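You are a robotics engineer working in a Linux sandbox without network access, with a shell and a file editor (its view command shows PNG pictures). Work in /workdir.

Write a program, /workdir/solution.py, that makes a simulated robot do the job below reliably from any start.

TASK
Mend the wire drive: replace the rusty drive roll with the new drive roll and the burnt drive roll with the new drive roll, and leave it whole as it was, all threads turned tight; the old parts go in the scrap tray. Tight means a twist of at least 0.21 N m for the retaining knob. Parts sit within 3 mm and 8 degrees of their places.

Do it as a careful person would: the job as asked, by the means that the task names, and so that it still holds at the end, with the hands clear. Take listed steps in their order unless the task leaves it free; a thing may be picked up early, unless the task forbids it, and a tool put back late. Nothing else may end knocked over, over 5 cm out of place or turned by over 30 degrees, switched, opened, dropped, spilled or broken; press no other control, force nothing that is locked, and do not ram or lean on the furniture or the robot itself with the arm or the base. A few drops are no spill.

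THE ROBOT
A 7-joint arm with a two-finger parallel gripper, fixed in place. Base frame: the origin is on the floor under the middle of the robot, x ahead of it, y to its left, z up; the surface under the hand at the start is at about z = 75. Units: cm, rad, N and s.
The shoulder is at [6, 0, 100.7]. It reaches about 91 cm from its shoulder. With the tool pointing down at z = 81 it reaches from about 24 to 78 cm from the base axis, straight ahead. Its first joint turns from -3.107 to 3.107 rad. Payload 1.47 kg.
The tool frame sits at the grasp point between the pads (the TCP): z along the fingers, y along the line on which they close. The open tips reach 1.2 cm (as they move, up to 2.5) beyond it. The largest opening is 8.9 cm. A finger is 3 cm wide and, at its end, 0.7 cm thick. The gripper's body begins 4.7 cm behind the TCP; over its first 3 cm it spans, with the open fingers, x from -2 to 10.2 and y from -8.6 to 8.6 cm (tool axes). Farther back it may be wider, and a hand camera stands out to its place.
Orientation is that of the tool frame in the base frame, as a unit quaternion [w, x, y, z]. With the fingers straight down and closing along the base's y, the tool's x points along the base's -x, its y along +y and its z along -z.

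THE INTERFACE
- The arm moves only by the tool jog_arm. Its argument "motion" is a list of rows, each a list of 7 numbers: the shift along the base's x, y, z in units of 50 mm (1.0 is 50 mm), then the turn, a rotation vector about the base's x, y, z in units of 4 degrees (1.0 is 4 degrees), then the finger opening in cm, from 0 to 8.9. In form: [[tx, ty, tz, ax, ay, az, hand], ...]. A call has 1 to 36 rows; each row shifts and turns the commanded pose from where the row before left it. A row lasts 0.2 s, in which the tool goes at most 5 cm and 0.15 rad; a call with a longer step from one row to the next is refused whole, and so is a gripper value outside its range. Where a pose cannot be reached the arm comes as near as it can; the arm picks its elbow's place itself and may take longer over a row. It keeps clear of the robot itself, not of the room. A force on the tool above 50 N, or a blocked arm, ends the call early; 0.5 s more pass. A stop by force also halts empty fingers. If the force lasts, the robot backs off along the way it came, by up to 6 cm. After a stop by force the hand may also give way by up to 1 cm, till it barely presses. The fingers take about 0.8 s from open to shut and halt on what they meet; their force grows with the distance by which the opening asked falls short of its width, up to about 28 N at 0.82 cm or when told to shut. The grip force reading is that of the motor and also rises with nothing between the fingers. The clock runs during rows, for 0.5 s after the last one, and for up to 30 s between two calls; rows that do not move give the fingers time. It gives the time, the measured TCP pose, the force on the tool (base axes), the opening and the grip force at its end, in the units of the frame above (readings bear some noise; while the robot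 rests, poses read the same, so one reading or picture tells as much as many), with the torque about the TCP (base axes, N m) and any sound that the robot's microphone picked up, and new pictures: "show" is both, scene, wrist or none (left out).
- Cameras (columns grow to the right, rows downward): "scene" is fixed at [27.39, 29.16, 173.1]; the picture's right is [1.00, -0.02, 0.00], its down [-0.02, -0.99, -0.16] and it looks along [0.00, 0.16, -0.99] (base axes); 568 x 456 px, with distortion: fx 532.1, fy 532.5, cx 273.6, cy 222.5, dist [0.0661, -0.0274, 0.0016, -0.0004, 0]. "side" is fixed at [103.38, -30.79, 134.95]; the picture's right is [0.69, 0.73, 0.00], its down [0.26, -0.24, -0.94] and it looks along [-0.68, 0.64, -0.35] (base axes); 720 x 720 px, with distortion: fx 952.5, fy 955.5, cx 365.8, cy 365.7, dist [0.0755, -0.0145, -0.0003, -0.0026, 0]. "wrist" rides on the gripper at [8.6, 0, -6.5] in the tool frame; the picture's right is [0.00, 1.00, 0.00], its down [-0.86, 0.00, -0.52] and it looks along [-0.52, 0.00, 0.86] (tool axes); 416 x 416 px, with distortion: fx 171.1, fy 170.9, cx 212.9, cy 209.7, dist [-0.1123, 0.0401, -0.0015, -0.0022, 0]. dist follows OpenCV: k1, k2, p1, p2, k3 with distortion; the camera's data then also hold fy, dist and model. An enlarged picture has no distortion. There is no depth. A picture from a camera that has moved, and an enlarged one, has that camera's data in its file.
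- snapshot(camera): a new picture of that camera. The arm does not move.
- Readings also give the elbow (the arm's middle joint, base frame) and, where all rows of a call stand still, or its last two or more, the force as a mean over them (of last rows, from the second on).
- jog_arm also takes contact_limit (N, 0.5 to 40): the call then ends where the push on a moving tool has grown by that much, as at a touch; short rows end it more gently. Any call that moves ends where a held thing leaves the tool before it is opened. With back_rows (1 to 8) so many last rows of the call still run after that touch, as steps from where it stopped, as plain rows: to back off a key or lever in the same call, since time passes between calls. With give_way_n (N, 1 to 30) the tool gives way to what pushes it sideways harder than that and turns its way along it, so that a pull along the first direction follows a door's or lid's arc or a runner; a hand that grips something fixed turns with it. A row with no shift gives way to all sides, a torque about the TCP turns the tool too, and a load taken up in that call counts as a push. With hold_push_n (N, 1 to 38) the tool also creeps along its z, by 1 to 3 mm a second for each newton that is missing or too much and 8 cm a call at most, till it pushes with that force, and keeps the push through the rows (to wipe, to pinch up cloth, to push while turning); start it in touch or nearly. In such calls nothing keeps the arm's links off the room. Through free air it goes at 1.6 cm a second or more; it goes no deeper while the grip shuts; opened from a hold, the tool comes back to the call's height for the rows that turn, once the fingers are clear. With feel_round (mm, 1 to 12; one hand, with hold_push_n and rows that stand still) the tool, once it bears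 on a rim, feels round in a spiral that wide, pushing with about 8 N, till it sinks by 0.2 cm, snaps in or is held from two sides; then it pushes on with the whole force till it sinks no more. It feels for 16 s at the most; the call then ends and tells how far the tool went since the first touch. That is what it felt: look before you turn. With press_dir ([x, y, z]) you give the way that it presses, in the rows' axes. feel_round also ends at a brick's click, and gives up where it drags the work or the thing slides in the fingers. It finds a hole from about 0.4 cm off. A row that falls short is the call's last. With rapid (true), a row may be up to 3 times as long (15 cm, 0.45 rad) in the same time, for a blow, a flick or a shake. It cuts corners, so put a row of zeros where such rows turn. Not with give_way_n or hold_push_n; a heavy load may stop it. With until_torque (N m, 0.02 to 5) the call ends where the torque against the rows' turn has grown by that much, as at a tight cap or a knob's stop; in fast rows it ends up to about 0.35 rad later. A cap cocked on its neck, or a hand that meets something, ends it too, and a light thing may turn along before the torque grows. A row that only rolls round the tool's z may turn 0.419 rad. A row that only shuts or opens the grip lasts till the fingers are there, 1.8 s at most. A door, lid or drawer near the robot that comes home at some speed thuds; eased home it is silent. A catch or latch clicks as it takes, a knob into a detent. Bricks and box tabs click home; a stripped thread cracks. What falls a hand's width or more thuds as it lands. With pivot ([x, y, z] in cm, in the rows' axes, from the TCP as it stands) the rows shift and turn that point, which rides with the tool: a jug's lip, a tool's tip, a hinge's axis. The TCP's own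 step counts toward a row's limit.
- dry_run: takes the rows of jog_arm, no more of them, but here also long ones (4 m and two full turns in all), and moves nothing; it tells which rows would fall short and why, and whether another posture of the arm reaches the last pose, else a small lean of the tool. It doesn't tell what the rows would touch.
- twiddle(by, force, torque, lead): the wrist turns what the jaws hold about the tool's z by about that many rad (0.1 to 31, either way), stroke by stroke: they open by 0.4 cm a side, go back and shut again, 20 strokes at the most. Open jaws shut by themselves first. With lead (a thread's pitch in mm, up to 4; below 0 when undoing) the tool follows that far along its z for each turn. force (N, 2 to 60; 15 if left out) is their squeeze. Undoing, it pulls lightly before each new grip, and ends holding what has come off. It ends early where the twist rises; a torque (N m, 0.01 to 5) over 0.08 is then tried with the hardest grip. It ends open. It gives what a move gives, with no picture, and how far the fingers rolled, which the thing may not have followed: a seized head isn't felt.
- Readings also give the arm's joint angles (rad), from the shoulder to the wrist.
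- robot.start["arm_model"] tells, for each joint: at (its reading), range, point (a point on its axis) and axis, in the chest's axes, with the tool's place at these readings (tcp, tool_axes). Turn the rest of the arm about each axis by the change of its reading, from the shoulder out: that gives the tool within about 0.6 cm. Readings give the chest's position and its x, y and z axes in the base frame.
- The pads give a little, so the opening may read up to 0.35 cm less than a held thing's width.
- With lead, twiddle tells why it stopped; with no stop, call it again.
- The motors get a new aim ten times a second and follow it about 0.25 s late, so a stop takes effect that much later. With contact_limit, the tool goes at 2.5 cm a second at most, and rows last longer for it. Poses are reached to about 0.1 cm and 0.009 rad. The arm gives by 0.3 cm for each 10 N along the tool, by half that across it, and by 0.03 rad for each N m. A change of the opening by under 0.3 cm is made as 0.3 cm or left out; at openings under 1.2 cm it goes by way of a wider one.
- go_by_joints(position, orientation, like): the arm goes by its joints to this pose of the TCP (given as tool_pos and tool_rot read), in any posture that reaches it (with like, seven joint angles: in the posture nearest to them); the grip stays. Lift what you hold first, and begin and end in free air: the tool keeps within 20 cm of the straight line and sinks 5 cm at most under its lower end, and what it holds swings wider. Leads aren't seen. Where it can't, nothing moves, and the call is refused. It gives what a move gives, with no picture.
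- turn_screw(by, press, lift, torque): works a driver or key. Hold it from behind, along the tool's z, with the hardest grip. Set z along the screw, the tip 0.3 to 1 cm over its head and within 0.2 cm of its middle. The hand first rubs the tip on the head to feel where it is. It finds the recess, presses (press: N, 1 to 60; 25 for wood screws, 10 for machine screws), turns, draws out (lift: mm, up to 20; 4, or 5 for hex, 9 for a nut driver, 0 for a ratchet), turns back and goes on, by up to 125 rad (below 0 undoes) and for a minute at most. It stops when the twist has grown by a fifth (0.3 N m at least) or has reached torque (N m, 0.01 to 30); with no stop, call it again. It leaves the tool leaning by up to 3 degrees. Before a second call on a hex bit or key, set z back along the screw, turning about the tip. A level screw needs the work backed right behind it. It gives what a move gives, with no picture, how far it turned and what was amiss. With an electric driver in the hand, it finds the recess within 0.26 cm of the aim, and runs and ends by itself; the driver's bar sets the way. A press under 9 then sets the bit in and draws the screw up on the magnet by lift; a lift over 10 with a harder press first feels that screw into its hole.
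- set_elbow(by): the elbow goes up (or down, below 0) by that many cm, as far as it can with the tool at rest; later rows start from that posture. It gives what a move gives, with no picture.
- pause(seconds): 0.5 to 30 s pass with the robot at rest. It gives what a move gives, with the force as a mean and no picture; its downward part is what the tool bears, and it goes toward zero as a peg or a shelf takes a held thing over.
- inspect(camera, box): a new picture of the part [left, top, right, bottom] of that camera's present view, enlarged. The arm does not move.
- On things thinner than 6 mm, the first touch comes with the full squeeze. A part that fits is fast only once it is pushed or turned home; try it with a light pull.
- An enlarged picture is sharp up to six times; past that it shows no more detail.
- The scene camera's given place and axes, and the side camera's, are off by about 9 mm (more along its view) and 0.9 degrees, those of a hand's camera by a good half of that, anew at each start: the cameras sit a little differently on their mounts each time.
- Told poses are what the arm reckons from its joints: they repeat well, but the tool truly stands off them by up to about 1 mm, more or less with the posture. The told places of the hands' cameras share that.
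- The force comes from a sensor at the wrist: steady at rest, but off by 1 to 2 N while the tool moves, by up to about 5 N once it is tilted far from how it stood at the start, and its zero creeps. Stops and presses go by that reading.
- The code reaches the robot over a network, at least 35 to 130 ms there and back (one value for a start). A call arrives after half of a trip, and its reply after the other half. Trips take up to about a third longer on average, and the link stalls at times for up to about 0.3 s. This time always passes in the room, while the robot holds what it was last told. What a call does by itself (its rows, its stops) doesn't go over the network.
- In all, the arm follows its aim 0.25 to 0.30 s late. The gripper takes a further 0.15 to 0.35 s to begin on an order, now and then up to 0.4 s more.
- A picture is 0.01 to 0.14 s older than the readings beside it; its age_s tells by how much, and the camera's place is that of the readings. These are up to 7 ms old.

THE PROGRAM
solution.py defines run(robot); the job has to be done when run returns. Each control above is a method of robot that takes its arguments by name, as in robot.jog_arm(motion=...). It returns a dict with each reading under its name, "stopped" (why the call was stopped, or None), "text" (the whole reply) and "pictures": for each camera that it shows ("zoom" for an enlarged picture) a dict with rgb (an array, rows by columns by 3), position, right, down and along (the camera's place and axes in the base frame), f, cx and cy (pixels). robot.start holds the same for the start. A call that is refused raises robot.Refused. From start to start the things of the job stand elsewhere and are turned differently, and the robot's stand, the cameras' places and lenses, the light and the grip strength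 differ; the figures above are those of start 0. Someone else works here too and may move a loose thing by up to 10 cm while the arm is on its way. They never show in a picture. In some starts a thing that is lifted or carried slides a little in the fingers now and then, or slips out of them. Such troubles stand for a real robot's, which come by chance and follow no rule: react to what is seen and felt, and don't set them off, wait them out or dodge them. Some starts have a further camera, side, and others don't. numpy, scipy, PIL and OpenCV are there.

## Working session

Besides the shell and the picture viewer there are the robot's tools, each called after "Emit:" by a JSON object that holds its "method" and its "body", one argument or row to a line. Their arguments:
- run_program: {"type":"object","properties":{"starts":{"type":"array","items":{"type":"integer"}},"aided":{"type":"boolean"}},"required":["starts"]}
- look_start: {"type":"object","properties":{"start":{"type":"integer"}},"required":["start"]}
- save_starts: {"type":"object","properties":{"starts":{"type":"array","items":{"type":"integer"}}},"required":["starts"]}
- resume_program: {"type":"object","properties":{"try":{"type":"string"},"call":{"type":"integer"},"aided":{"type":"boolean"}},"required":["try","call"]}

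Start 0 reads:
clock: 0.0
tool_pos: [2.66, 47.86, 104.14]
tool_rot: [0.0, 0.001, 1.0, 0.001]
wrist_force: [0.0, 0.0, 0.0]
moment: [0.0, 0.0, 0.0]
gripper_width: 8.87
grip_force: 0.1
joint angles: [1.634, 0.0, 0.009, 1.827, 0.0, 1.312, -1.499]
elbow: [5.59, 5.2, 130.01]
chest position: [-0.01, 0.0, 100.69]
chest axes: [[1.0, -0.0004, 0.0], [0.0004, 1.0, 0.0], [0.0, 0.0, 1.0]]
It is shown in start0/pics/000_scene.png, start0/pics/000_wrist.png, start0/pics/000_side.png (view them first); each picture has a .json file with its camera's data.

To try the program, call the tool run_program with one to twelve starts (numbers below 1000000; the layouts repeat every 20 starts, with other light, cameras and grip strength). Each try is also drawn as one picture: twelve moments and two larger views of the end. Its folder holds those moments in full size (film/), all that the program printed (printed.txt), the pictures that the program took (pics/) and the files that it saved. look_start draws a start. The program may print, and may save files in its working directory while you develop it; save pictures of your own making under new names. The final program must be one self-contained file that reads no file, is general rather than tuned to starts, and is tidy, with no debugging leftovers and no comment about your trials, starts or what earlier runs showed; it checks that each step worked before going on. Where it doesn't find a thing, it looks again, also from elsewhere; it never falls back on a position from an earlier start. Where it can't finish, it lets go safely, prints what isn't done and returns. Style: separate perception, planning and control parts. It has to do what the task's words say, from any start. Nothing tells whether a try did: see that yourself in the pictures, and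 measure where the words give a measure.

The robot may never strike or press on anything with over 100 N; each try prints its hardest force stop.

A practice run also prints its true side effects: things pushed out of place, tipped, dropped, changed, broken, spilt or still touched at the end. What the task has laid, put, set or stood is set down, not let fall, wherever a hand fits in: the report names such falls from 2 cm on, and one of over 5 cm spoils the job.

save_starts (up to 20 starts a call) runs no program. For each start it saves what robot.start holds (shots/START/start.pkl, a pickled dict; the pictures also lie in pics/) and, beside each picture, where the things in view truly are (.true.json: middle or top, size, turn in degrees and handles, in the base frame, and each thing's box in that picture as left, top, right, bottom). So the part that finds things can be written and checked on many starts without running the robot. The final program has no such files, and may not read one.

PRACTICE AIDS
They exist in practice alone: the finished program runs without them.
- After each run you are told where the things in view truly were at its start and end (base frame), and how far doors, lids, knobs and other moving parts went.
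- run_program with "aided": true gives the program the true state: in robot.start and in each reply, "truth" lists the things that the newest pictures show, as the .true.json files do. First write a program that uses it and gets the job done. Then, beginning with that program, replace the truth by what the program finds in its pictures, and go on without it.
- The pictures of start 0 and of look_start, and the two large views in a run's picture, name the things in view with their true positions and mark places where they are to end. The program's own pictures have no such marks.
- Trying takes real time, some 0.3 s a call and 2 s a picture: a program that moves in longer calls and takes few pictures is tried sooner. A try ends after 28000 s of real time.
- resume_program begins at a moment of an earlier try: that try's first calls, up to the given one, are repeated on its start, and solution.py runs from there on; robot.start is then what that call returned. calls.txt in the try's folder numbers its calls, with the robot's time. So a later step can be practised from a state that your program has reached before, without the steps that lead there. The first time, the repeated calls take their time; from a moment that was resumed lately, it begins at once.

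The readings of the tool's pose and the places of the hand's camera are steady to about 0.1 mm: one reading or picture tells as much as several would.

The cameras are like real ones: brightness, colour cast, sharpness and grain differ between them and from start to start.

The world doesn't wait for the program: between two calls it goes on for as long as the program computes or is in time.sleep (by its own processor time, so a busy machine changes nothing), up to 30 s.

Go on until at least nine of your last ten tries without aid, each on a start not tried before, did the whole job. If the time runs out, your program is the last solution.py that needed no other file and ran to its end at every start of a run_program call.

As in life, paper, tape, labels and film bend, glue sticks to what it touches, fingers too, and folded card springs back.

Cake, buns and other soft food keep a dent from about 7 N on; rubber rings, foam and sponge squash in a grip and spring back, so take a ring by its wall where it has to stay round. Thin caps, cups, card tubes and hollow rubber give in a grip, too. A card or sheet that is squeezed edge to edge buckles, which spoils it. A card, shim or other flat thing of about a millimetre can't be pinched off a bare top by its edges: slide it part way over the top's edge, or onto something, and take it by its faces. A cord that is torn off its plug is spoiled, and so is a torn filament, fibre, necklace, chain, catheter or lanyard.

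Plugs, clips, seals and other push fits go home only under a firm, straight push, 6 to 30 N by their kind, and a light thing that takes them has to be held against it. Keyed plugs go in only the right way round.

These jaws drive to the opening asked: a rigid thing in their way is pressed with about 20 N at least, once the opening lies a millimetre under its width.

```bash
cd /workdir; ls -laR . | head -50; for f in start0/pics/*.json; do echo $f; cat $f; echo; done; nproc; free -g; python3 -V; pip list 2>/dev/null
```

```text
.:
total 16
drwxr-xr-x  4 agent agent 4096 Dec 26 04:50 .
drwxr-xr-x 22 root  root  4096 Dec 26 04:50 ..
drwxr-xr-x  2 agent agent 4096 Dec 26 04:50 pics
drwxr-xr-x  3 agent agent 4096 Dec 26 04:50 start0

./pics:
total 8
drwxr-xr-x 2 agent agent 4096 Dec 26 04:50 .
drwxr-xr-x 4 agent agent 4096 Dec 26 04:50 ..

./start0:
total 12
drwxr-xr-x 3 agent agent 4096 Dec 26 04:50 .
drwxr-xr-x 4 agent agent 4096 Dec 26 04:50 ..
drwxr-xr-x 2 agent agent 4096 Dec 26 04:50 pics

./start0/pics:
total 1388
drwxr-xr-x 2 agent agent   4096 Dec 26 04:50 .
drwxr-xr-x 3 agent agent   4096 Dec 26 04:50 ..
-rw-r--r-- 1 agent agent    274 Jan  1  1970 000_scene.json
-rw-r--r-- 1 agent agent 332175 Jan  1  1970 000_scene.png
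-rw-r--r-- 1 agent agent    277 Jan  1  1970 000_side.json
-rw-r--r-- 1 agent agent 792831 Jan  1  1970 000_side.png
-rw-r--r-- 1 agent agent    270 Jan  1  1970 000_wrist.json
-rw-r--r-- 1 agent agent 267730 Jan  1  1970 000_wrist.png
start0/pics/000_scene.json
{"position": [27.39, 29.16, 173.1], "right": [0.9998, -0.0187, 0.0], "down": [-0.0185, -0.9876, -0.1559], "along": [0.0029, 0.1558, -0.9878], "f": 532.1, "cx": 273.6, "cy": 222.5, "fy": 532.5, "dist": [0.0661, -0.0274, 0.0016, -0.0004, 0], "model": "radial", "age_s": 0.036}
start0/pics/000_side.json
{"position": [103.38, -30.79, 134.95], "right": [0.6852, 0.7284, 0.0], "down": [0.2579, -0.2426, -0.9352], "along": [-0.6812, 0.6408, -0.3541], "f": 952.5, "cx": 365.8, "cy": 365.7, "fy": 955.5, "dist": [0.0755, -0.0145, -0.0003, -0.0026, 0], "model": "radial", "age_s": 0.018}
start0/pics/000_wrist.json
{"position": [-5.98, 47.83, 110.57], "right": [0.002, 1.0, 0.0016], "down": [0.855, -0.0026, 0.5186], "along": [0.5186, 0.0004, -0.855], "f": 171.1, "cx": 212.9, "cy": 209.7, "fy": 170.9, "dist": [-0.1123, 0.0401, -0.0015, -0.0022, 0], "model": "radial", "age_s": 0.037}
2
               total        used        free      shared  buff/cache   available
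Mem:               3           0           3           0           0           3
Swap:              0           0           0
Python 3.13.15
```

View /workdir/start0/pics/000_scene.png

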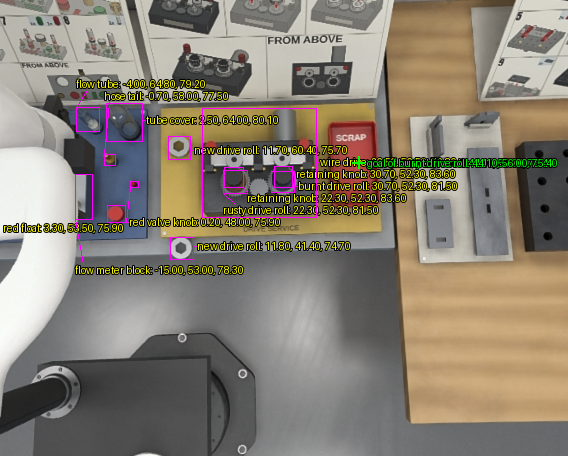

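View /workdir/start0/pics/000_wrist.png

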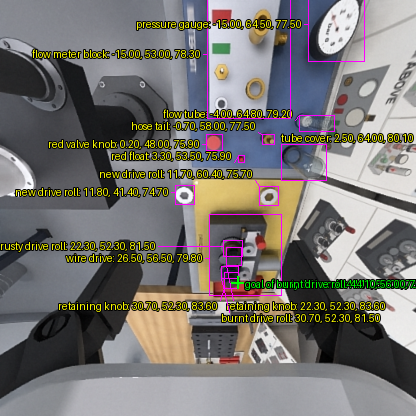

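View /workdir/start0/pics/000_side.png

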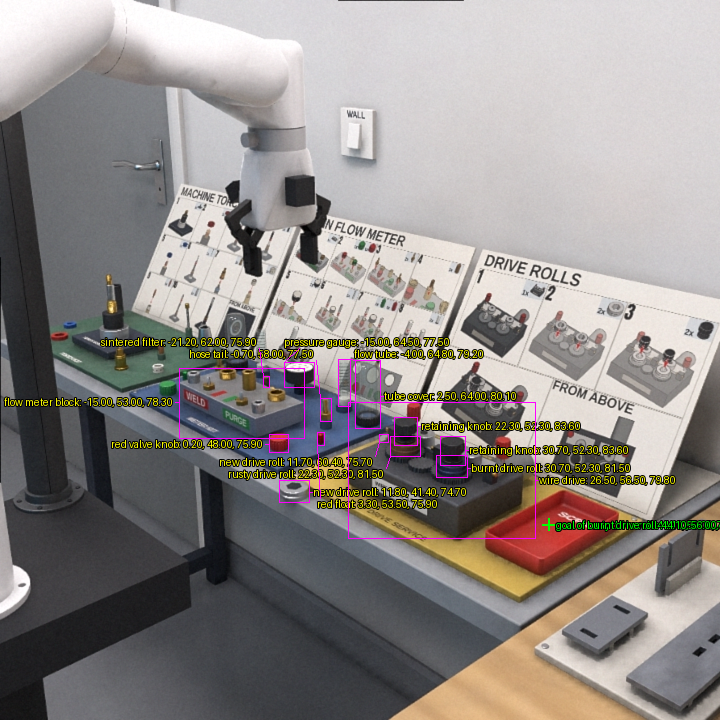

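Emit:
{"method": "save_starts", "body": {
  "starts": [0,1,2,3,4,5,6,7,8,9,10,11,12,13,14,15,16,17,18,19]
}}

```text
shots/0: start.pkl, pics/000_scene.true.json, pics/000_wrist.true.json, pics/000_side.true.json
shots/1: start.pkl, pics/000_scene.true.json, pics/000_wrist.true.json, pics/000_side.true.json
shots/2: start.pkl, pics/000_scene.true.json, pics/000_wrist.true.json, pics/000_side.true.json
shots/3: start.pkl, pics/000_scene.true.json, pics/000_wrist.true.json, pics/000_side.true.json
shots/4: start.pkl, pics/000_scene.true.json, pics/000_wrist.true.json, pics/000_side.true.json
shots/5: start.pkl, pics/000_scene.true.json, pics/000_wrist.true.json, pics/000_side.true.json
shots/6: start.pkl, pics/000_scene.true.json, pics/000_wrist.true.json, pics/000_side.true.json
shots/7: start.pkl, pics/000_scene.true.json, pics/000_wrist.true.json, pics/000_side.true.json
shots/8: start.pkl, pics/000_scene.true.json, pics/000_wrist.true.json, pics/000_side.true.json
shots/9: start.pkl, pics/000_scene.true.json, pics/000_wrist.true.json, pics/000_side.true.json
shots/10: start.pkl, pics/000_scene.true.json, pics/000_wrist.true.json, pics/000_side.true.json
shots/11: start.pkl, pics/000_scene.true.json, pics/000_wrist.true.json, pics/000_side.true.json
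shots/12: start.pkl, pics/000_scene.true.json, pics/000_wrist.true.json, pics/000_side.true.json
shots/13: start.pkl, pics/000_scene.true.json, pics/000_wrist.true.json, pics/000_side.true.json
shots/14: start.pkl, pics/000_scene.true.json, pics/000_wrist.true.json, pics/000_side.true.json
shots/15: start.pkl, pics/000_scene.true.json, pics/000_wrist.true.json, pics/000_side.true.json
shots/16: start.pkl, pics/000_scene.true.json, pics/000_wrist.true.json, pics/000_side.true.json
shots/17: start.pkl, pics/000_scene.true.json, pics/000_wrist.true.json, pics/000_side.true.json
shots/18: start.pkl, pics/000_scene.true.json, pics/000_wrist.true.json, pics/000_side.true.json
shots/19: start.pkl, pics/000_scene.true.json, pics/000_wrist.true.json, pics/000_side.true.json
```

```bash
cd /workdir; ls -R shots/0; cat shots/0/pics/000_scene.true.json; echo; python3 -c "
import pickle
d=pickle.load(open('shots/0/start.pkl','rb'))
for k,v in d.items():
    if k=='pictures':
        for c,p in v.items(): print(c,{a:(b.shape if a=='rgb' else b) for a,b in p.items()})
    else: print(k,repr(v))
"; python3 -c "
import numpy,scipy,cv2,PIL;print(numpy.__version__,scipy.__version__,cv2.__version__,PIL.__version__)
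import matplotlib"
```

```text
shots/0:
pics
start.pkl

shots/0/pics:
000_scene.json
000_scene.png
000_scene.true.json
000_side.json
000_side.png
000_side.true.json
000_wrist.json
000_wrist.png
000_wrist.true.json
{"time_s": 0.0, "things": [{"name": "new drive roll", "centre": [11.8, 41.4, 74.7], "size": [3.9, 4.0, 1.4], "yaw": 65.0, "tilt": 0, "foot_top_z": [74.0, 75.4], "box": [170, 237, 193, 259]}, {"name": "new drive roll", "centre": [11.7, 60.4, 75.7], "size": [3.9, 4.0, 1.4], "yaw": 58.0, "tilt": 0, "foot_top_z": [75.0, 76.4], "box": [168, 136, 190, 159]}, {"name": "retaining knob", "centre": [22.3, 52.3, 83.6], "size": [3.0, 3.0, 2.8], "yaw": 0.0, "tilt": 0, "foot_top_z": [82.2, 85.0], "box": [224, 167, 243, 187]}, {"name": "retaining knob", "centre": [30.7, 52.3, 83.6], "size": [3.0, 3.0, 2.8], "yaw": 0.0, "tilt": 0, "foot_top_z": [82.2, 85.0], "box": [274, 166, 292, 187]}, {"name": "rusty drive roll", "centre": [22.3, 52.3, 81.5], "size": [3.9, 4.0, 1.4], "yaw": 0.0, "tilt": 0, "foot_top_z": [80.8, 82.2], "box": [223, 170, 247, 193]}, {"name": "burnt drive roll", "centre": [30.7, 52.3, 81.5], "size": [3.9, 4.0, 1.4], "yaw": 0.0, "tilt": 0, "foot_top_z": [80.8, 82.2], "box": [271, 171, 294, 192]}, {"name": "scrap tray", "top": [44.1, 56.0, 75.4], "size": [7.6, 14.6], "yaw": 0.0}, {"name": "red valve knob", "centre": [0.2, 48.0, 75.9], "size": [2.7, 2.7, 1.8], "yaw": 0.0, "tilt": 0, "foot_top_z": [75.0, 76.8], "box": [107, 205, 125, 222]}, {"name": "red float", "centre": [3.3, 53.5, 75.9], "size": [1.0, 1.0, 1.8], "yaw": 0.0, "tilt": 0, "foot_top_z": [75.0, 76.8], "box": [130, 181, 138, 187]}, {"name": "tube cover", "centre": [2.5, 64.0, 80.1], "size": [3.9, 3.9, 10.3], "yaw": 0.0, "tilt": 0, "foot_top_z": [75.0, 85.3], "box": [106, 103, 142, 141]}, {"name": "hose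 tail", "centre": [-0.7, 58.0, 77.5], "size": [1.6, 1.9, 4.6], "yaw": 0.0, "tilt": 0, "foot_top_z": [75.2, 79.8], "box": [104, 154, 115, 165]}, {"name": "flow tube", "centre": [-4.0, 64.8, 79.2], "size": [1.8, 1.8, 8.5], "yaw": 0.0, "tilt": 0, "foot_top_z": [75.0, 83.5], "box": [76, 107, 99, 131]}, {"name": "flow meter block", "centre": [-15.0, 53.0, 78.3], "size": [21.0, 11.5, 6.6], "yaw": 0.0, "tilt": 0, "foot_top_z": [75.0, 81.6], "box": [75, 174, 92, 219]}, {"name": "pressure gauge", "centre": [-15.0, 64.5, 77.5], "size": [5.0, 5.0, 4.2], "yaw": 0.0, "tilt": 0, "foot_top_z": [75.4, 79.6]}, {"name": "wire drive", "centre": [26.5, 56.5, 79.8], "size": [20.0, 19.0, 9.7], "yaw": 0.0, "tilt": 0, "foot_top_z": [75.0, 84.7], "box": [202, 108, 316, 217]}, {"name": "sintered filter", "centre": [-21.2, 62.0, 75.9], "size": [1.1, 1.1, 1.8], "yaw": 0.0, "tilt": 0, "foot_top_z": [75.0, 76.8]}]}
stopped None
text 'clock: 0.0\ntool_pos: [2.66, 47.86, 104.14]\ntool_rot: [0.0, 0.001, 1.0, 0.001]\nwrist_force: [0.0, 0.0, 0.0]\nmoment: [0.0, 0.0, 0.0]\ngripper_width: 8.87\ngrip_force: 0.1\njoint angles: [1.634, 0.0, 0.009, 1.827, 0.0, 1.312, -1.499]\nelbow: [5.59, 5.2, 130.01]\nchest position: [-0.01, 0.0, 100.69]\nchest axes: [[1.0, -0.0004, 0.0], [0.0004, 1.0, 0.0], [0.0, 0.0, 1.0]]'
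clock 0.0
tool_pos [2.66, 47.86, 104.14]
tool_rot [0.0, 0.001, 1.0, 0.001]
wrist_force [0.0, 0.0, 0.0]
moment [0.0, 0.0, 0.0]
gripper_width 8.87
grip_force 0.1
joint angles [1.634, 0.0, 0.009, 1.827, 0.0, 1.312, -1.499]
elbow [5.59, 5.2, 130.01]
chest position [-0.01, 0.0, 100.69]
chest axes [[1.0, -0.0004, 0.0], [0.0004, 1.0, 0.0], [0.0, 0.0, 1.0]]
scene {'position': array([ 27.39,  29.16, 173.1 ]), 'right': array([ 0.9998, -0.0187,  0.    ]), 'down': array([-0.0185, -0.9876, -0.1559]), 'along': array([ 0.0029,  0.1558, -0.9878]), 'f': 532.1, 'cx': 273.6, 'cy': 222.5, 'fy': 532.5, 'dist': array([ 0.0661, -0.0274,  0.0016, -0.0004,  0.    ]), 'model': 'radial', 'age_s': 0.036, 'rgb': (456, 568, 3)}
wrist {'position': array([ -5.98,  47.83, 110.57]), 'right': array([0.002 , 1.    , 0.0016]), 'down': array([ 0.855 , -0.0026,  0.5186]), 'along': array([ 5.186e-01,  4.000e-04, -8.550e-01]), 'f': 171.1, 'cx': 212.9, 'cy': 209.7, 'fy': 170.9, 'dist': array([-0.1123,  0.0401, -0.0015, -0.0022,  0.    ]), 'model': 'radial', 'age_s': 0.037, 'rgb': (416, 416, 3)}
side {'position': array([103.38, -30.79, 134.95]), 'right': array([0.6852, 0.7284, 0.    ]), 'down': array([ 0.2579, -0.2426, -0.9352]), 'along': array([-0.6812,  0.6408, -0.3541]), 'f': 952.5, 'cx': 365.8, 'cy': 365.7, 'fy': 955.5, 'dist': array([ 0.0755, -0.0145, -0.0003, -0.0026,  0.    ]), 'model': 'radial', 'age_s': 0.018, 'rgb': (720, 720, 3)}
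arm_model {'at': [1.63345, 0.0, 0.00785, 1.82719, -0.0007, 1.31319, -1.49924], 'range': [[-3.05433, 3.05433], [-2.02458, 2.05949], [-3.05433, 3.05433], [-0.05236, 3.15905], [-3.05433, 3.05433], [-1.65806, 3.10669], [-3.05433, 3.05433]], 'point': [[6.0, 0.0, 0.0], [6.0, 0.0, 0.0], [6.0, 0.0, 29.3], [5.63, 5.24, 29.3], [3.16, 40.25, 28.11], [3.16, 40.25, 28.11], [2.62, 47.84, 18.42]], 'axis': [[0.0, 0.0, 1.0], [-0.998, -0.0626, 0.0], [0.0, 0.0, 1.0], [-0.9975, -0.0705, 0.0], [-0.0682, 0.9649, -0.2537], [-0.9975, -0.0707, -0.0007], [0.0006, 0.0012, -1.0]], 'slides': [False, False, False, False, False, False, False], 'tcp': [2.63, 47.86, 3.44], 'tool_axes': [[-1.0, 0.0009, -0.0006], [0.0009, 1.0, 0.0012], [0.0006, 0.0012, -1.0]]}
2.3.5 1.16.1 4.12.0 12.3.0Traceback (most recent call last):
  File "<string>", line 3, in <module>
    import matplotlib
ModuleNotFoundError: No module named 'matplotlib'
```

```bash
cd /workdir; python3 -c "
import pickle,json,glob,numpy as np
for s in range(20):
    d=pickle.load(open(f'shots/{s}/start.pkl','rb'))
    print('---',s,d['tool_pos'],d['tool_rot'],d['joint angles'],d['chest position'],list(d['pictures']), d['pictures']['scene']['position'], d['pictures']['scene']['along'],d['pictures']['scene']['f'],d['pictures']['scene']['rgb'].shape)
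    seen={}
    for f in sorted(glob.glob(f'shots/{s}/pics/*.true.json')):
        for t in json.load(open(f))['things']:
            k=(t['name'],tuple(t.get('centre',t.get('top'))))
            seen[k]=t
    for k,t in seen.items():
        if any(w in k[0] for w in ['roll','retaining','scrap','wire']): print('   ',k,t['size'],t['yaw'],t.get('tilt'),t.get('foot_top_z'))
    print('    other:',[k[0] for k in seen if not any(w in k[0] for w in ['roll','retaining','scrap','wire'])])
"
python3 -c "
import pickle,numpy as np,cv2
for part in range(2):
  for cam in ['scene']:
    ims=[]
    for s in range(part*10,part*10+10):
        d=pickle.load(open(f'shots/{s}/start.pkl','rb'))
        im=cv2.resize(d['pictures'][cam]['rgb'][:,:,::-1],(568,456)).copy()
        cv2.putText(im,str(s),(10,440),0,1,(0,255,255),2)
        ims.append(im)
    ims+= [np.zeros_like(ims[0])]*2
    cv2.imwrite(f'pics/m_{cam}{part}.png',np.vstack([np.hstack(ims[i*3:i*3+3]) for i in range(4)]))
"
```

```text
--- 0 [2.66, 47.86, 104.14] [0.0, 0.001, 1.0, 0.001] [1.634, 0.0, 0.009, 1.827, 0.0, 1.312, -1.499] [-0.01, 0.0, 100.69] ['scene', 'wrist', 'side'] [ 27.39  29.16 173.1 ] [ 0.0029  0.1558 -0.9878] 532.1 (456, 568, 3)
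    ('new drive roll', (11.8, 41.4, 74.7)) [3.9, 4.0, 1.4] 65.0 0 [74.0, 75.4]
    ('new drive roll', (11.7, 60.4, 75.7)) [3.9, 4.0, 1.4] 58.0 0 [75.0, 76.4]
    ('retaining knob', (22.3, 52.3, 83.6)) [3.0, 3.0, 2.8] 0.0 0 [82.2, 85.0]
    ('retaining knob', (30.7, 52.3, 83.6)) [3.0, 3.0, 2.8] 0.0 0 [82.2, 85.0]
    ('rusty drive roll', (22.3, 52.3, 81.5)) [3.9, 4.0, 1.4] 0.0 0 [80.8, 82.2]
    ('burnt drive roll', (30.7, 52.3, 81.5)) [3.9, 4.0, 1.4] 0.0 0 [80.8, 82.2]
    ('scrap tray', (44.1, 56.0, 75.4)) [7.6, 14.6] 0.0 None None
    ('wire drive', (26.5, 56.5, 79.8)) [20.0, 19.0, 9.7] 0.0 0 [75.0, 84.7]
    other: ['red valve knob', 'red float', 'tube cover', 'hose tail', 'flow tube', 'flow meter block', 'pressure gauge', 'sintered filter']
--- 1 [23.48, 35.49, 103.78] [0.0, 0.0, 1.0, 0.0] [1.133, -0.283, -0.016, 2.129, -0.005, 1.295, -2.023] [0.01, -0.0, 100.69] ['scene', 'wrist', 'side'] [ 27.17  31.33 169.46] [-0.0414  0.3176 -0.9473] 617.6 (456, 568, 3)
    ('new drive roll', (3.8, 67.9, 75.7)) [3.9, 4.0, 1.4] 73.0 0 [75.0, 76.4]
    ('new drive roll', (6.1, 57.8, 75.6)) [3.9, 4.0, 1.4] -159.0 14 [74.3, 76.9]
    ('retaining knob', (22.3, 62.3, 83.6)) [3.0, 3.0, 2.8] 0.0 0 [82.2, 85.0]
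    ('retaining knob', (30.7, 62.3, 83.6)) [3.0, 3.0, 2.8] 0.0 0 [82.2, 85.0]
    ('rusty drive roll', (22.3, 62.3, 81.5)) [3.9, 4.0, 1.4] 0.0 0 [80.8, 82.2]
    ('burnt drive roll', (30.7, 62.3, 81.5)) [3.9, 4.0, 1.4] 0.0 0 [80.8, 82.2]
    ('scrap tray', (44.1, 66.0, 75.4)) [7.6, 14.6] 0.0 None None
    ('wire drive', (26.5, 66.5, 79.8)) [20.0, 19.0, 9.7] 0.0 0 [75.0, 84.7]
    other: ['red valve knob', 'red float']
--- 2 [43.79, 30.55, 104.86] [0.0, 0.0, 1.0, 0.0] [0.641, 0.023, 0.04, 1.78, -0.002, 1.339, -2.461] [-0.01, -0.01, 100.7] ['scene', 'wrist', 'side'] [ 27.83  30.07 170.24] [-0.1268  0.257  -0.9581] 617.6 (456, 568, 3)
    ('new drive roll', (2.0, 50.5, 75.7)) [3.9, 4.0, 1.4] -132.0 0 [75.0, 76.4]
    ('new drive roll', (6.7, 64.8, 75.7)) [3.9, 4.0, 1.4] -130.0 0 [75.0, 76.4]
    ('retaining knob', (17.3, 57.3, 83.6)) [3.0, 3.0, 2.8] 0.0 0 [82.2, 85.0]
    ('retaining knob', (25.7, 57.3, 83.6)) [3.0, 3.0, 2.8] 0.0 0 [82.2, 85.0]
    ('rusty drive roll', (17.3, 57.3, 81.5)) [3.9, 4.0, 1.4] 0.0 0 [80.8, 82.2]
    ('burnt drive roll', (25.7, 57.3, 81.5)) [3.9, 4.0, 1.4] 0.0 0 [80.8, 82.2]
    ('scrap tray', (39.1, 61.0, 75.4)) [7.6, 14.6] 0.0 None None
    ('scrap tray', (39.1, 61.0, 76.2)) [8.8, 16.0, 2.5] 0.0 0 [75.0, 77.5]
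    other: ['bracket top', 'bracket foot', 'bracket web']
--- 3 [0.66, 43.53, 108.7] [0.0, 0.001, 1.0, 0.0] [1.669, -0.134, 0.023, 1.845, 0.003, 1.431, -1.45] [0.01, -0.0, 100.71] ['scene', 'wrist', 'side'] [ 33.6   35.73 173.77] [-0.0932  0.1977 -0.9758] 613.2 (456, 568, 3)
    ('new drive roll', (16.2, 46.9, 75.2)) [3.9, 4.0, 1.4] 46.0 18 [73.6, 76.7]
    ('new drive roll', (9.3, 59.9, 75.7)) [3.9, 4.0, 1.4] -111.0 0 [75.0, 76.4]
    ('retaining knob', (22.3, 57.3, 83.6)) [3.0, 3.0, 2.8] 0.0 0 [82.2, 85.0]
    ('retaining knob', (30.7, 57.3, 83.6)) [3.0, 3.0, 2.8] 0.0 0 [82.2, 85.0]
    ('rusty drive roll', (22.3, 57.3, 81.5)) [3.9, 4.0, 1.4] 0.0 0 [80.8, 82.2]
    ('burnt drive roll', (30.7, 57.3, 81.5)) [3.9, 4.0, 1.4] 0.0 0 [80.8, 82.2]
    ('scrap tray', (44.1, 61.0, 75.4)) [7.6, 14.6] 0.0 None None
    ('wire drive', (26.5, 61.5, 79.8)) [20.0, 19.0, 9.7] 0.0 0 [75.0, 84.7]
    other: ['red valve knob', 'red float', 'hose tail', 'flow meter block', 'tube cover', 'flow tube', 'pressure gauge']
--- 4 [25.39, 34.37, 107.37] [0.0, 0.0, 1.0, 0.0] [1.028, -0.284, 0.024, 2.028, 0.007, 1.4, -2.091] [-0.03, -0.0, 100.71] ['scene', 'wrist', 'side'] [ 56.76  32.08 167.47] [-0.3318  0.1694 -0.928 ] 590.3 (456, 568, 3)
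    ('new drive roll', (11.1, 46.9, 75.7)) [3.9, 4.0, 1.4] 15.0 0 [75.0, 76.4]
    ('new drive roll', (14.4, 55.5, 75.7)) [3.9, 4.0, 1.4] -88.0 0 [75.0, 76.4]
    ('retaining knob', (27.3, 52.3, 83.6)) [3.0, 3.0, 2.8] 0.0 0 [82.2, 85.0]
    ('retaining knob', (35.7, 52.3, 83.6)) [3.0, 3.0, 2.8] 0.0 0 [82.2, 85.0]
    ('rusty drive roll', (27.3, 52.3, 81.5)) [3.9, 4.0, 1.4] 0.0 0 [80.8, 82.2]
    ('burnt drive roll', (35.7, 52.3, 81.5)) [3.9, 4.0, 1.4] 0.0 0 [80.8, 82.2]
    ('scrap tray', (49.1, 56.0, 75.4)) [7.6, 14.6] 0.0 None None
    ('wire drive', (31.5, 56.5, 79.8)) [20.0, 19.0, 9.7] 0.0 0 [75.0, 84.7]
    other: ['red valve knob', 'red float', 'hose tail', 'tube cover']
--- 5 [-6.48, 44.65, 107.54] [0.0, 0.001, 1.0, 0.001] [1.787, -0.054, 0.054, 1.791, 0.003, 1.401, -1.299] [0.0, 0.01, 100.7] ['scene', 'wrist', 'side'] [ 31.97  33.49 176.89] [-0.0157  0.1883 -0.982 ] 616.8 (456, 568, 3)
    ('new drive roll', (16.0, 49.9, 75.7)) [3.9, 4.0, 1.4] 120.0 0 [75.0, 76.4]
    ('new drive roll', (11.2, 62.8, 75.7)) [3.9, 4.0, 1.4] -21.0 0 [75.0, 76.4]
    ('retaining knob', (27.3, 57.3, 83.6)) [3.0, 3.0, 2.8] 0.0 0 [82.2, 85.0]
    ('retaining knob', (35.7, 57.3, 83.6)) [3.0, 3.0, 2.8] 0.0 0 [82.2, 85.0]
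    ('rusty drive roll', (27.3, 57.3, 81.5)) [3.9, 4.0, 1.4] 0.0 0 [80.8, 82.2]
    ('burnt drive roll', (35.7, 57.3, 81.5)) [3.9, 4.0, 1.4] 0.0 0 [80.8, 82.2]
    ('scrap tray', (49.1, 61.0, 75.4)) [7.6, 14.6] 0.0 None None
    other: ['flow meter block', 'red valve knob', 'hose tail', 'red float', 'pressure gauge', 'flow tube', 'tube cover', 'sintered filter', 'flow tube']
--- 6 [34.26, 12.98, 113.56] [0.0, 0.0, 1.0, 0.0] [1.147, -0.623, -0.459, 2.037, -0.264, 1.674, -2.403] [-0.01, 0.0, 100.7] ['scene', 'wrist', 'side'] [ 43.33  25.38 170.84] [-0.0634 -0.1209 -0.9906] 577.9 (456, 568, 3)
    ('new drive roll', (28.1, 29.1, 75.7)) [3.9, 4.0, 1.4] -46.0 0 [75.0, 76.4]
    ('new drive roll', (32.0, 35.6, 75.5)) [3.9, 4.0, 1.4] 38.0 26 [73.9, 77.1]
    ('retaining knob', (38.6, 21.2, 83.6)) [3.0, 3.0, 2.8] -45.0 0 [82.2, 85.0]
    ('retaining knob', (44.5, 15.3, 83.6)) [3.0, 3.0, 2.8] -45.0 0 [82.2, 85.0]
    ('rusty drive roll', (38.6, 21.2, 81.5)) [3.9, 4.0, 1.4] -45.0 0 [80.8, 82.2]
    ('burnt drive roll', (44.5, 15.3, 81.5)) [3.9, 4.0, 1.4] -45.0 0 [80.8, 82.2]
    ('scrap tray', (56.6, 8.4, 75.4)) [7.6, 14.6] -45.0 None None
    ('wire drive', (44.5, 21.2, 79.8)) [20.0, 19.0, 9.7] -45.0 0 [75.0, 84.7]
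    ('scrap tray', (56.6, 8.4, 76.2)) [8.8, 16.0, 2.5] -45.0 0 [75.0, 77.5]
    other: ['red float']
--- 7 [37.63, 10.85, 111.11] [0.0, 0.0, 1.0, 0.0] [1.194, -0.614, -0.588, 2.061, -0.326, 1.607, -2.459] [-0.0, -0.0, 100.7] ['scene', 'wrist', 'side'] [ 25.    18.01 171.1 ] [ 0.0823  0.222  -0.9716] 474.8 (456, 568, 3)
    ('new drive roll', (14.5, 37.0, 75.3)) [3.9, 4.0, 1.4] -66.0 18 [73.8, 76.7]
    ('new drive roll', (17.5, 54.9, 75.7)) [3.9, 4.0, 1.4] 91.0 0 [75.0, 76.4]
    ('retaining knob', (27.3, 47.3, 83.6)) [3.0, 3.0, 2.8] 0.0 0 [82.2, 85.0]
    ('retaining knob', (35.7, 47.3, 83.6)) [3.0, 3.0, 2.8] 0.0 0 [82.2, 85.0]
    ('rusty drive roll', (27.3, 47.3, 81.5)) [3.9, 4.0, 1.4] 0.0 0 [80.8, 82.2]
    ('burnt drive roll', (35.7, 47.3, 81.5)) [3.9, 4.0, 1.4] 0.0 0 [80.8, 82.2]
    ('scrap tray', (49.1, 51.0, 75.4)) [7.6, 14.6] 0.0 None None
    other: []
--- 8 [12.68, 50.88, 110.3] [-0.001, 0.0, 1.0, 0.0] [1.436, 0.134, 0.003, 1.489, 0.0, 1.518, -1.702] [-0.01, 0.0, 100.69] ['scene', 'wrist', 'side'] [ 25.53  59.88 206.48] [-0.0844 -0.1342 -0.9874] 617.6 (456, 568, 3)
    ('new drive roll', (0.3, 42.9, 75.5)) [3.9, 4.0, 1.4] 170.0 25 [73.8, 77.1]
    ('new drive roll', (1.9, 56.3, 75.7)) [3.9, 4.0, 1.4] -125.0 0 [75.0, 76.4]
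    ('retaining knob', (12.3, 52.3, 83.6)) [3.0, 3.0, 2.8] 0.0 0 [82.2, 85.0]
    ('retaining knob', (20.7, 52.3, 83.6)) [3.0, 3.0, 2.8] 0.0 0 [82.2, 85.0]
    ('rusty drive roll', (12.3, 52.3, 81.5)) [3.9, 4.0, 1.4] 0.0 0 [80.8, 82.2]
    ('burnt drive roll', (20.7, 52.3, 81.5)) [3.9, 4.0, 1.4] 0.0 0 [80.8, 82.2]
    ('scrap tray', (34.1, 56.0, 75.4)) [7.6, 14.6] 0.0 None None
    ('wire drive', (16.5, 56.5, 79.8)) [20.0, 19.0, 9.7] 0.0 0 [75.0, 84.7]
    ('wire drive leaflet', (18.5, 79.2, 87.3)) [42.0, 19.3, 26.5] 0.0 0 [74.0, 100.5]
    ('scrap tray', (34.1, 56.0, 76.2)) [8.8, 16.0, 2.5] 0.0 0 [75.0, 77.5]
    other: ['tube cover', 'red float', 'red valve knob', 'hose tail', 'flow tube']
--- 9 [7.12, 37.63, 108.55] [0.0, -0.001, 1.0, -0.001] [1.538, -0.342, 0.003, 2.046, 0.0, 1.44, -1.602] [-0.02, -0.01, 100.68] ['scene', 'wrist', 'side'] [ 42.83  28.36 171.34] [-0.1646  0.206  -0.9646] 605.9 (456, 568, 3)
    ('new drive roll', (15.7, 45.1, 75.7)) [3.9, 4.0, 1.4] 5.0 0 [75.0, 76.4]
    ('new drive roll', (14.4, 55.9, 75.7)) [3.9, 4.0, 1.4] 90.0 0 [75.0, 76.4]
    ('retaining knob', (27.3, 52.3, 83.6)) [3.0, 3.0, 2.8] 0.0 0 [82.2, 85.0]
    ('retaining knob', (35.7, 52.3, 83.6)) [3.0, 3.0, 2.8] 0.0 0 [82.2, 85.0]
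    ('rusty drive roll', (27.3, 52.3, 81.5)) [3.9, 4.0, 1.4] 0.0 0 [80.8, 82.2]
    ('burnt drive roll', (35.7, 52.3, 81.5)) [3.9, 4.0, 1.4] 0.0 0 [80.8, 82.2]
    ('scrap tray', (49.1, 56.0, 75.4)) [7.6, 14.6] 0.0 None None
    ('wire drive', (31.5, 56.5, 79.8)) [20.0, 19.0, 9.7] 0.0 0 [75.0, 84.7]
    other: ['red valve knob', 'red float', 'hose tail', 'flow meter block', 'tube cover', 'flow tube', 'pressure gauge']
--- 10 [41.35, 33.72, 105.37] [0.0, 0.0, 1.0, 0.0] [0.73, 0.031, 0.031, 1.756, 0.0, 1.356, -2.379] [0.01, 0.03, 100.71] ['scene', 'wrist', 'side'] [ 15.21  29.05 172.8 ] [ 0.0801  0.1681 -0.9825] 485.8 (456, 568, 3)
    ('new drive roll', (13.0, 42.2, 75.3)) [3.9, 4.0, 1.4] -82.0 19 [73.9, 76.7]
    ('new drive roll', (1.4, 46.6, 75.7)) [3.9, 4.0, 1.4] 58.0 0 [75.0, 76.4]
    ('retaining knob', (17.3, 52.3, 83.6)) [3.0, 3.0, 2.8] 0.0 0 [82.2, 85.0]
    ('retaining knob', (25.7, 52.3, 83.6)) [3.0, 3.0, 2.8] 0.0 0 [82.2, 85.0]
    ('rusty drive roll', (17.3, 52.3, 81.5)) [3.9, 4.0, 1.4] 0.0 0 [80.8, 82.2]
    ('burnt drive roll', (25.7, 52.3, 81.5)) [3.9, 4.0, 1.4] 0.0 0 [80.8, 82.2]
    ('scrap tray', (39.1, 56.0, 75.4)) [7.6, 14.6] 0.0 None None
    ('scrap tray', (39.1, 56.0, 76.2)) [8.8, 16.0, 2.5] 0.0 0 [75.0, 77.5]
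    ('wire drive', (21.5, 56.5, 79.8)) [20.0, 19.0, 9.7] 0.0 0 [75.0, 84.7]
    other: ['bracket top', 'bracket foot', 'bracket web']
--- 11 [19.37, 33.52, 106.69] [0.0, 0.001, 1.0, 0.0] [1.126, -0.401, 0.054, 2.147, 0.021, 1.395, -1.969] [-0.01, 0.02, 100.71] ['scene', 'wrist', 'side'] [ 15.33  36.   170.01] [ 0.1321  0.2173 -0.9671] 564.5 (456, 568, 3)
    ('new drive roll', (4.3, 63.1, 75.7)) [3.9, 4.0, 1.4] 58.0 0 [75.0, 76.4]
    ('new drive roll', (12.5, 60.7, 75.7)) [3.9, 4.0, 1.4] 10.0 0 [75.0, 76.4]
    ('retaining knob', (22.3, 57.3, 83.6)) [3.0, 3.0, 2.8] 0.0 0 [82.2, 85.0]
    ('retaining knob', (30.7, 57.3, 83.6)) [3.0, 3.0, 2.8] 0.0 0 [82.2, 85.0]
    ('rusty drive roll', (22.3, 57.3, 81.5)) [3.9, 4.0, 1.4] 0.0 0 [80.8, 82.2]
    ('burnt drive roll', (30.7, 57.3, 81.5)) [3.9, 4.0, 1.4] 0.0 0 [80.8, 82.2]
    ('scrap tray', (44.1, 61.0, 75.4)) [7.6, 14.6] 0.0 None None
    ('wire drive', (26.5, 61.5, 79.8)) [20.0, 19.0, 9.7] 0.0 0 [75.0, 84.7]
    other: ['red valve knob', 'red float']
--- 12 [46.42, 16.12, 105.45] [-0.001, 0.0, 1.0, -0.001] [1.709, -0.414, -1.112, 1.934, -0.374, 1.414, -2.447] [0.01, 0.0, 100.71] ['scene', 'wrist', 'side'] [ 16.89  18.64 170.22] [ 0.2404 -0.0061 -0.9706] 467.6 (456, 568, 3)
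    ('new drive roll', (25.7, 31.3, 75.5)) [3.9, 4.0, 1.4] -52.0 18 [74.2, 76.9]
    ('new drive roll', (35.9, 37.8, 75.7)) [3.9, 4.0, 1.4] -119.0 0 [75.0, 76.4]
    ('retaining knob', (42.1, 24.7, 83.6)) [3.0, 3.0, 2.8] -45.0 0 [82.2, 85.0]
    ('retaining knob', (48.1, 18.8, 83.6)) [3.0, 3.0, 2.8] -45.0 0 [82.2, 85.0]
    ('rusty drive roll', (42.1, 24.7, 81.5)) [3.9, 4.0, 1.4] -45.0 0 [80.8, 82.2]
    ('burnt drive roll', (48.1, 18.8, 81.5)) [3.9, 4.0, 1.4] -45.0 0 [80.8, 82.2]
    ('scrap tray', (60.2, 11.9, 75.4)) [7.6, 14.6] -45.0 None None
    ('wire drive', (48.1, 24.7, 79.8)) [20.0, 19.0, 9.7] -45.0 0 [75.0, 84.7]
    ('scrap tray', (60.2, 11.9, 76.2)) [8.8, 16.0, 2.5] -45.0 0 [75.0, 77.5]
    ('wire drive leaflet', (65.5, 39.1, 87.3)) [42.0, 19.3, 26.5] -46.0 0 [74.0, 100.5]
    other: ['bracket web', 'bracket top', 'red float', 'tube cover', 'red valve knob', 'hose tail']
--- 13 [5.36, 38.34, 107.72] [0.0, 0.0, 1.0, 0.0] [1.58, -0.321, 0.007, 2.051, 0.002, 1.412, -1.557] [-0.01, 0.01, 100.69] ['scene', 'wrist', 'side'] [ 37.95  29.35 171.1 ] [-0.1959  0.2393 -0.951 ] 568.8 (456, 568, 3)
    ('new drive roll', (5.0, 47.7, 75.4)) [3.9, 4.0, 1.4] 82.0 21 [73.8, 77.0]
    ('new drive roll', (11.1, 66.2, 75.7)) [3.9, 4.0, 1.4] 30.0 0 [75.0, 76.4]
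    ('retaining knob', (22.3, 57.3, 83.6)) [3.0, 3.0, 2.8] 0.0 0 [82.2, 85.0]
    ('retaining knob', (30.7, 57.3, 83.6)) [3.0, 3.0, 2.8] 0.0 0 [82.2, 85.0]
    ('rusty drive roll', (22.3, 57.3, 81.5)) [3.9, 4.0, 1.4] 0.0 0 [80.8, 82.2]
    ('burnt drive roll', (30.7, 57.3, 81.5)) [3.9, 4.0, 1.4] 0.0 0 [80.8, 82.2]
    ('scrap tray', (44.1, 61.0, 75.4)) [7.6, 14.6] 0.0 None None
    ('wire drive', (26.5, 61.5, 79.8)) [20.0, 19.0, 9.7] 0.0 0 [75.0, 84.7]
    other: ['red valve knob', 'red float', 'hose tail', 'tube cover', 'flow meter block', 'flow tube']
--- 14 [27.36, 38.92, 109.03] [0.0, 0.0, 1.0, 0.001] [1.052, -0.117, 0.016, 1.815, 0.002, 1.442, -2.073] [-0.0, -0.01, 100.71] ['scene', 'wrist', 'side'] [ 52.31  26.24 164.9 ] [-0.2835  0.2895 -0.9142] 534.4 (456, 568, 3)
    ('new drive roll', (17.3, 52.0, 75.7)) [3.9, 4.0, 1.4] -84.0 0 [75.0, 76.4]
    ('new drive roll', (14.4, 65.0, 75.7)) [3.9, 4.0, 1.4] -129.0 0 [75.0, 76.4]
    ('retaining knob', (27.3, 52.3, 83.6)) [3.0, 3.0, 2.8] 0.0 0 [82.2, 85.0]
    ('retaining knob', (35.7, 52.3, 83.6)) [3.0, 3.0, 2.8] 0.0 0 [82.2, 85.0]
    ('rusty drive roll', (27.3, 52.3, 81.5)) [3.9, 4.0, 1.4] 0.0 0 [80.8, 82.2]
    ('burnt drive roll', (35.7, 52.3, 81.5)) [3.9, 4.0, 1.4] 0.0 0 [80.8, 82.2]
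    ('scrap tray', (49.1, 56.0, 75.4)) [7.6, 14.6] 0.0 None None
    ('wire drive', (31.5, 56.5, 79.8)) [20.0, 19.0, 9.7] 0.0 0 [75.0, 84.7]
    ('scrap tray', (49.1, 56.0, 76.2)) [8.8, 16.0, 2.5] 0.0 0 [75.0, 77.5]
    other: ['red valve knob', 'red float', 'tube cover', 'hose tail']
--- 15 [-17.56, 35.0, 109.81] [0.0, 0.0, 1.0, 0.0] [2.616, -0.206, -0.398, 1.866, -0.08, 1.466, -0.908] [-0.02, 0.0, 100.72] ['scene', 'wrist', 'side'] [ 21.09  29.65 175.19] [-0.0361  0.2269 -0.9732] 582.3 (456, 568, 3)
    ('new drive roll', (8.5, 46.9, 75.2)) [3.9, 4.0, 1.4] 139.0 18 [73.6, 76.7]
    ('new drive roll', (0.9, 64.8, 75.7)) [3.9, 4.0, 1.4] 151.0 0 [75.0, 76.4]
    ('retaining knob', (12.3, 57.3, 83.6)) [3.0, 3.0, 2.8] 0.0 0 [82.2, 85.0]
    ('retaining knob', (20.7, 57.3, 83.6)) [3.0, 3.0, 2.8] 0.0 0 [82.2, 85.0]
    ('rusty drive roll', (12.3, 57.3, 81.5)) [3.9, 4.0, 1.4] 0.0 0 [80.8, 82.2]
    ('burnt drive roll', (20.7, 57.3, 81.5)) [3.9, 4.0, 1.4] 0.0 0 [80.8, 82.2]
    ('scrap tray', (34.1, 61.0, 75.4)) [7.6, 14.6] 0.0 None None
    other: ['red valve knob', 'flow meter block', 'red float', 'hose tail']
--- 16 [42.78, 31.94, 102.91] [-0.001, 0.0, 1.0, 0.0] [0.681, 0.028, 0.035, 1.829, 0.0, 1.285, -2.428] [0.0, 0.01, 100.69] ['scene', 'wrist', 'side'] [ 19.33  19.77 170.43] [ 0.1111  0.2798 -0.9536] 576.7 (456, 568, 3)
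    ('new drive roll', (12.4, 47.4, 75.6)) [3.9, 4.0, 1.4] 92.0 11 [74.5, 76.7]
    ('new drive roll', (37.8, 37.8, 75.4)) [3.9, 4.0, 1.4] 68.0 24 [73.8, 77.1]
    ('retaining knob', (27.3, 47.3, 83.6)) [3.0, 3.0, 2.8] 0.0 0 [82.2, 85.0]
    ('retaining knob', (35.7, 47.3, 83.6)) [3.0, 3.0, 2.8] 0.0 0 [82.2, 85.0]
    ('rusty drive roll', (27.3, 47.3, 81.5)) [3.9, 4.0, 1.4] 0.0 0 [80.8, 82.2]
    ('burnt drive roll', (35.7, 47.3, 81.5)) [3.9, 4.0, 1.4] 0.0 0 [80.8, 82.2]
    ('scrap tray', (49.1, 51.0, 75.4)) [7.6, 14.6] 0.0 None None
    ('wire drive', (31.5, 51.5, 79.8)) [20.0, 19.0, 9.7] 0.0 0 [75.0, 84.7]
    ('scrap tray', (49.1, 51.0, 76.2)) [8.8, 16.0, 2.5] 0.0 0 [75.0, 77.5]
    other: ['bracket top', 'bracket web', 'bracket foot']
--- 17 [-0.94, 37.09, 110.75] [-0.001, 0.0, 1.0, -0.001] [1.747, -0.33, 0.005, 1.972, 0.003, 1.501, -1.388] [0.01, 0.02, 100.71] ['scene', 'wrist', 'side'] [ 20.39  46.87 177.05] [ 0.1406 -0.048  -0.9889] 617.6 (456, 568, 3)
    ('new drive roll', (16.4, 42.9, 75.5)) [3.9, 4.0, 1.4] 88.0 26 [74.0, 77.0]
    ('new drive roll', (15.9, 55.6, 75.7)) [3.9, 4.0, 1.4] -165.0 0 [75.0, 76.4]
    ('retaining knob', (27.3, 52.3, 83.6)) [3.0, 3.0, 2.8] 0.0 0 [82.2, 85.0]
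    ('retaining knob', (35.7, 52.3, 83.6)) [3.0, 3.0, 2.8] 0.0 0 [82.2, 85.0]
    ('rusty drive roll', (27.3, 52.3, 81.5)) [3.9, 4.0, 1.4] 0.0 0 [80.8, 82.2]
    ('burnt drive roll', (35.7, 52.3, 81.5)) [3.9, 4.0, 1.4] 0.0 0 [80.8, 82.2]
    ('scrap tray', (49.1, 56.0, 75.4)) [7.6, 14.6] 0.0 None None
    other: ['red valve knob', 'flow meter block', 'red float', 'hose tail', 'tube cover', 'flow tube', 'pressure gauge']
--- 18 [-8.36, 36.6, 109.12] [0.0, 0.0, 1.0, 0.0] [1.923, -0.286, 0.017, 1.979, 0.005, 1.449, -1.203] [0.0, 0.01, 100.71] ['scene', 'wrist', 'side'] [ 30.31  22.54 177.22] [-0.0997  0.2314 -0.9677] 554.8 (456, 568, 3)
    ('new drive roll', (21.4, 41.8, 75.2)) [3.9, 4.0, 1.4] -165.0 18 [73.7, 76.6]
    ('new drive roll', (14.4, 46.2, 75.7)) [3.9, 4.0, 1.4] -84.0 0 [75.0, 76.4]
    ('retaining knob', (27.3, 52.3, 83.6)) [3.0, 3.0, 2.8] 0.0 0 [82.2, 85.0]
    ('retaining knob', (35.7, 52.3, 83.6)) [3.0, 3.0, 2.8] 0.0 0 [82.2, 85.0]
    ('rusty drive roll', (27.3, 52.3, 81.5)) [3.9, 4.0, 1.4] 0.0 0 [80.8, 82.2]
    ('burnt drive roll', (35.7, 52.3, 81.5)) [3.9, 4.0, 1.4] 0.0 0 [80.8, 82.2]
    ('scrap tray', (49.1, 56.0, 75.4)) [7.6, 14.6] 0.0 None None
    other: ['flow meter block', 'red valve knob', 'hose tail', 'red float', 'pressure gauge', 'sintered filter', 'flow tube', 'tube cover', 'flow tube']
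--- 19 [6.37, 41.4, 108.74] [0.0, 0.0, 1.0, 0.0] [1.557, -0.218, 0.003, 1.925, 0.0, 1.433, -1.58] [0.01, 0.0, 100.71] ['scene', 'wrist', 'side'] [ 31.41  34.38 167.7 ] [-0.0729  0.3074 -0.9488] 617.6 (456, 568, 3)
    ('new drive roll', (11.3, 60.5, 75.7)) [3.9, 4.0, 1.4] 10.0 0 [75.0, 76.4]
    ('new drive roll', (12.4, 70.5, 75.7)) [3.9, 4.0, 1.4] -75.0 0 [75.0, 76.4]
    ('retaining knob', (22.3, 62.3, 83.6)) [3.0, 3.0, 2.8] 0.0 0 [82.2, 85.0]
    ('retaining knob', (30.7, 62.3, 83.6)) [3.0, 3.0, 2.8] 0.0 0 [82.2, 85.0]
    ('rusty drive roll', (22.3, 62.3, 81.5)) [3.9, 4.0, 1.4] 0.0 0 [80.8, 82.2]
    ('burnt drive roll', (30.7, 62.3, 81.5)) [3.9, 4.0, 1.4] 0.0 0 [80.8, 82.2]
    ('scrap tray', (44.1, 66.0, 75.4)) [7.6, 14.6] 0.0 None None
    ('wire drive', (26.5, 66.5, 79.8)) [20.0, 19.0, 9.7] 0.0 0 [75.0, 84.7]
    other: ['red valve knob', 'red float', 'hose tail', 'flow meter block', 'tube cover']
```

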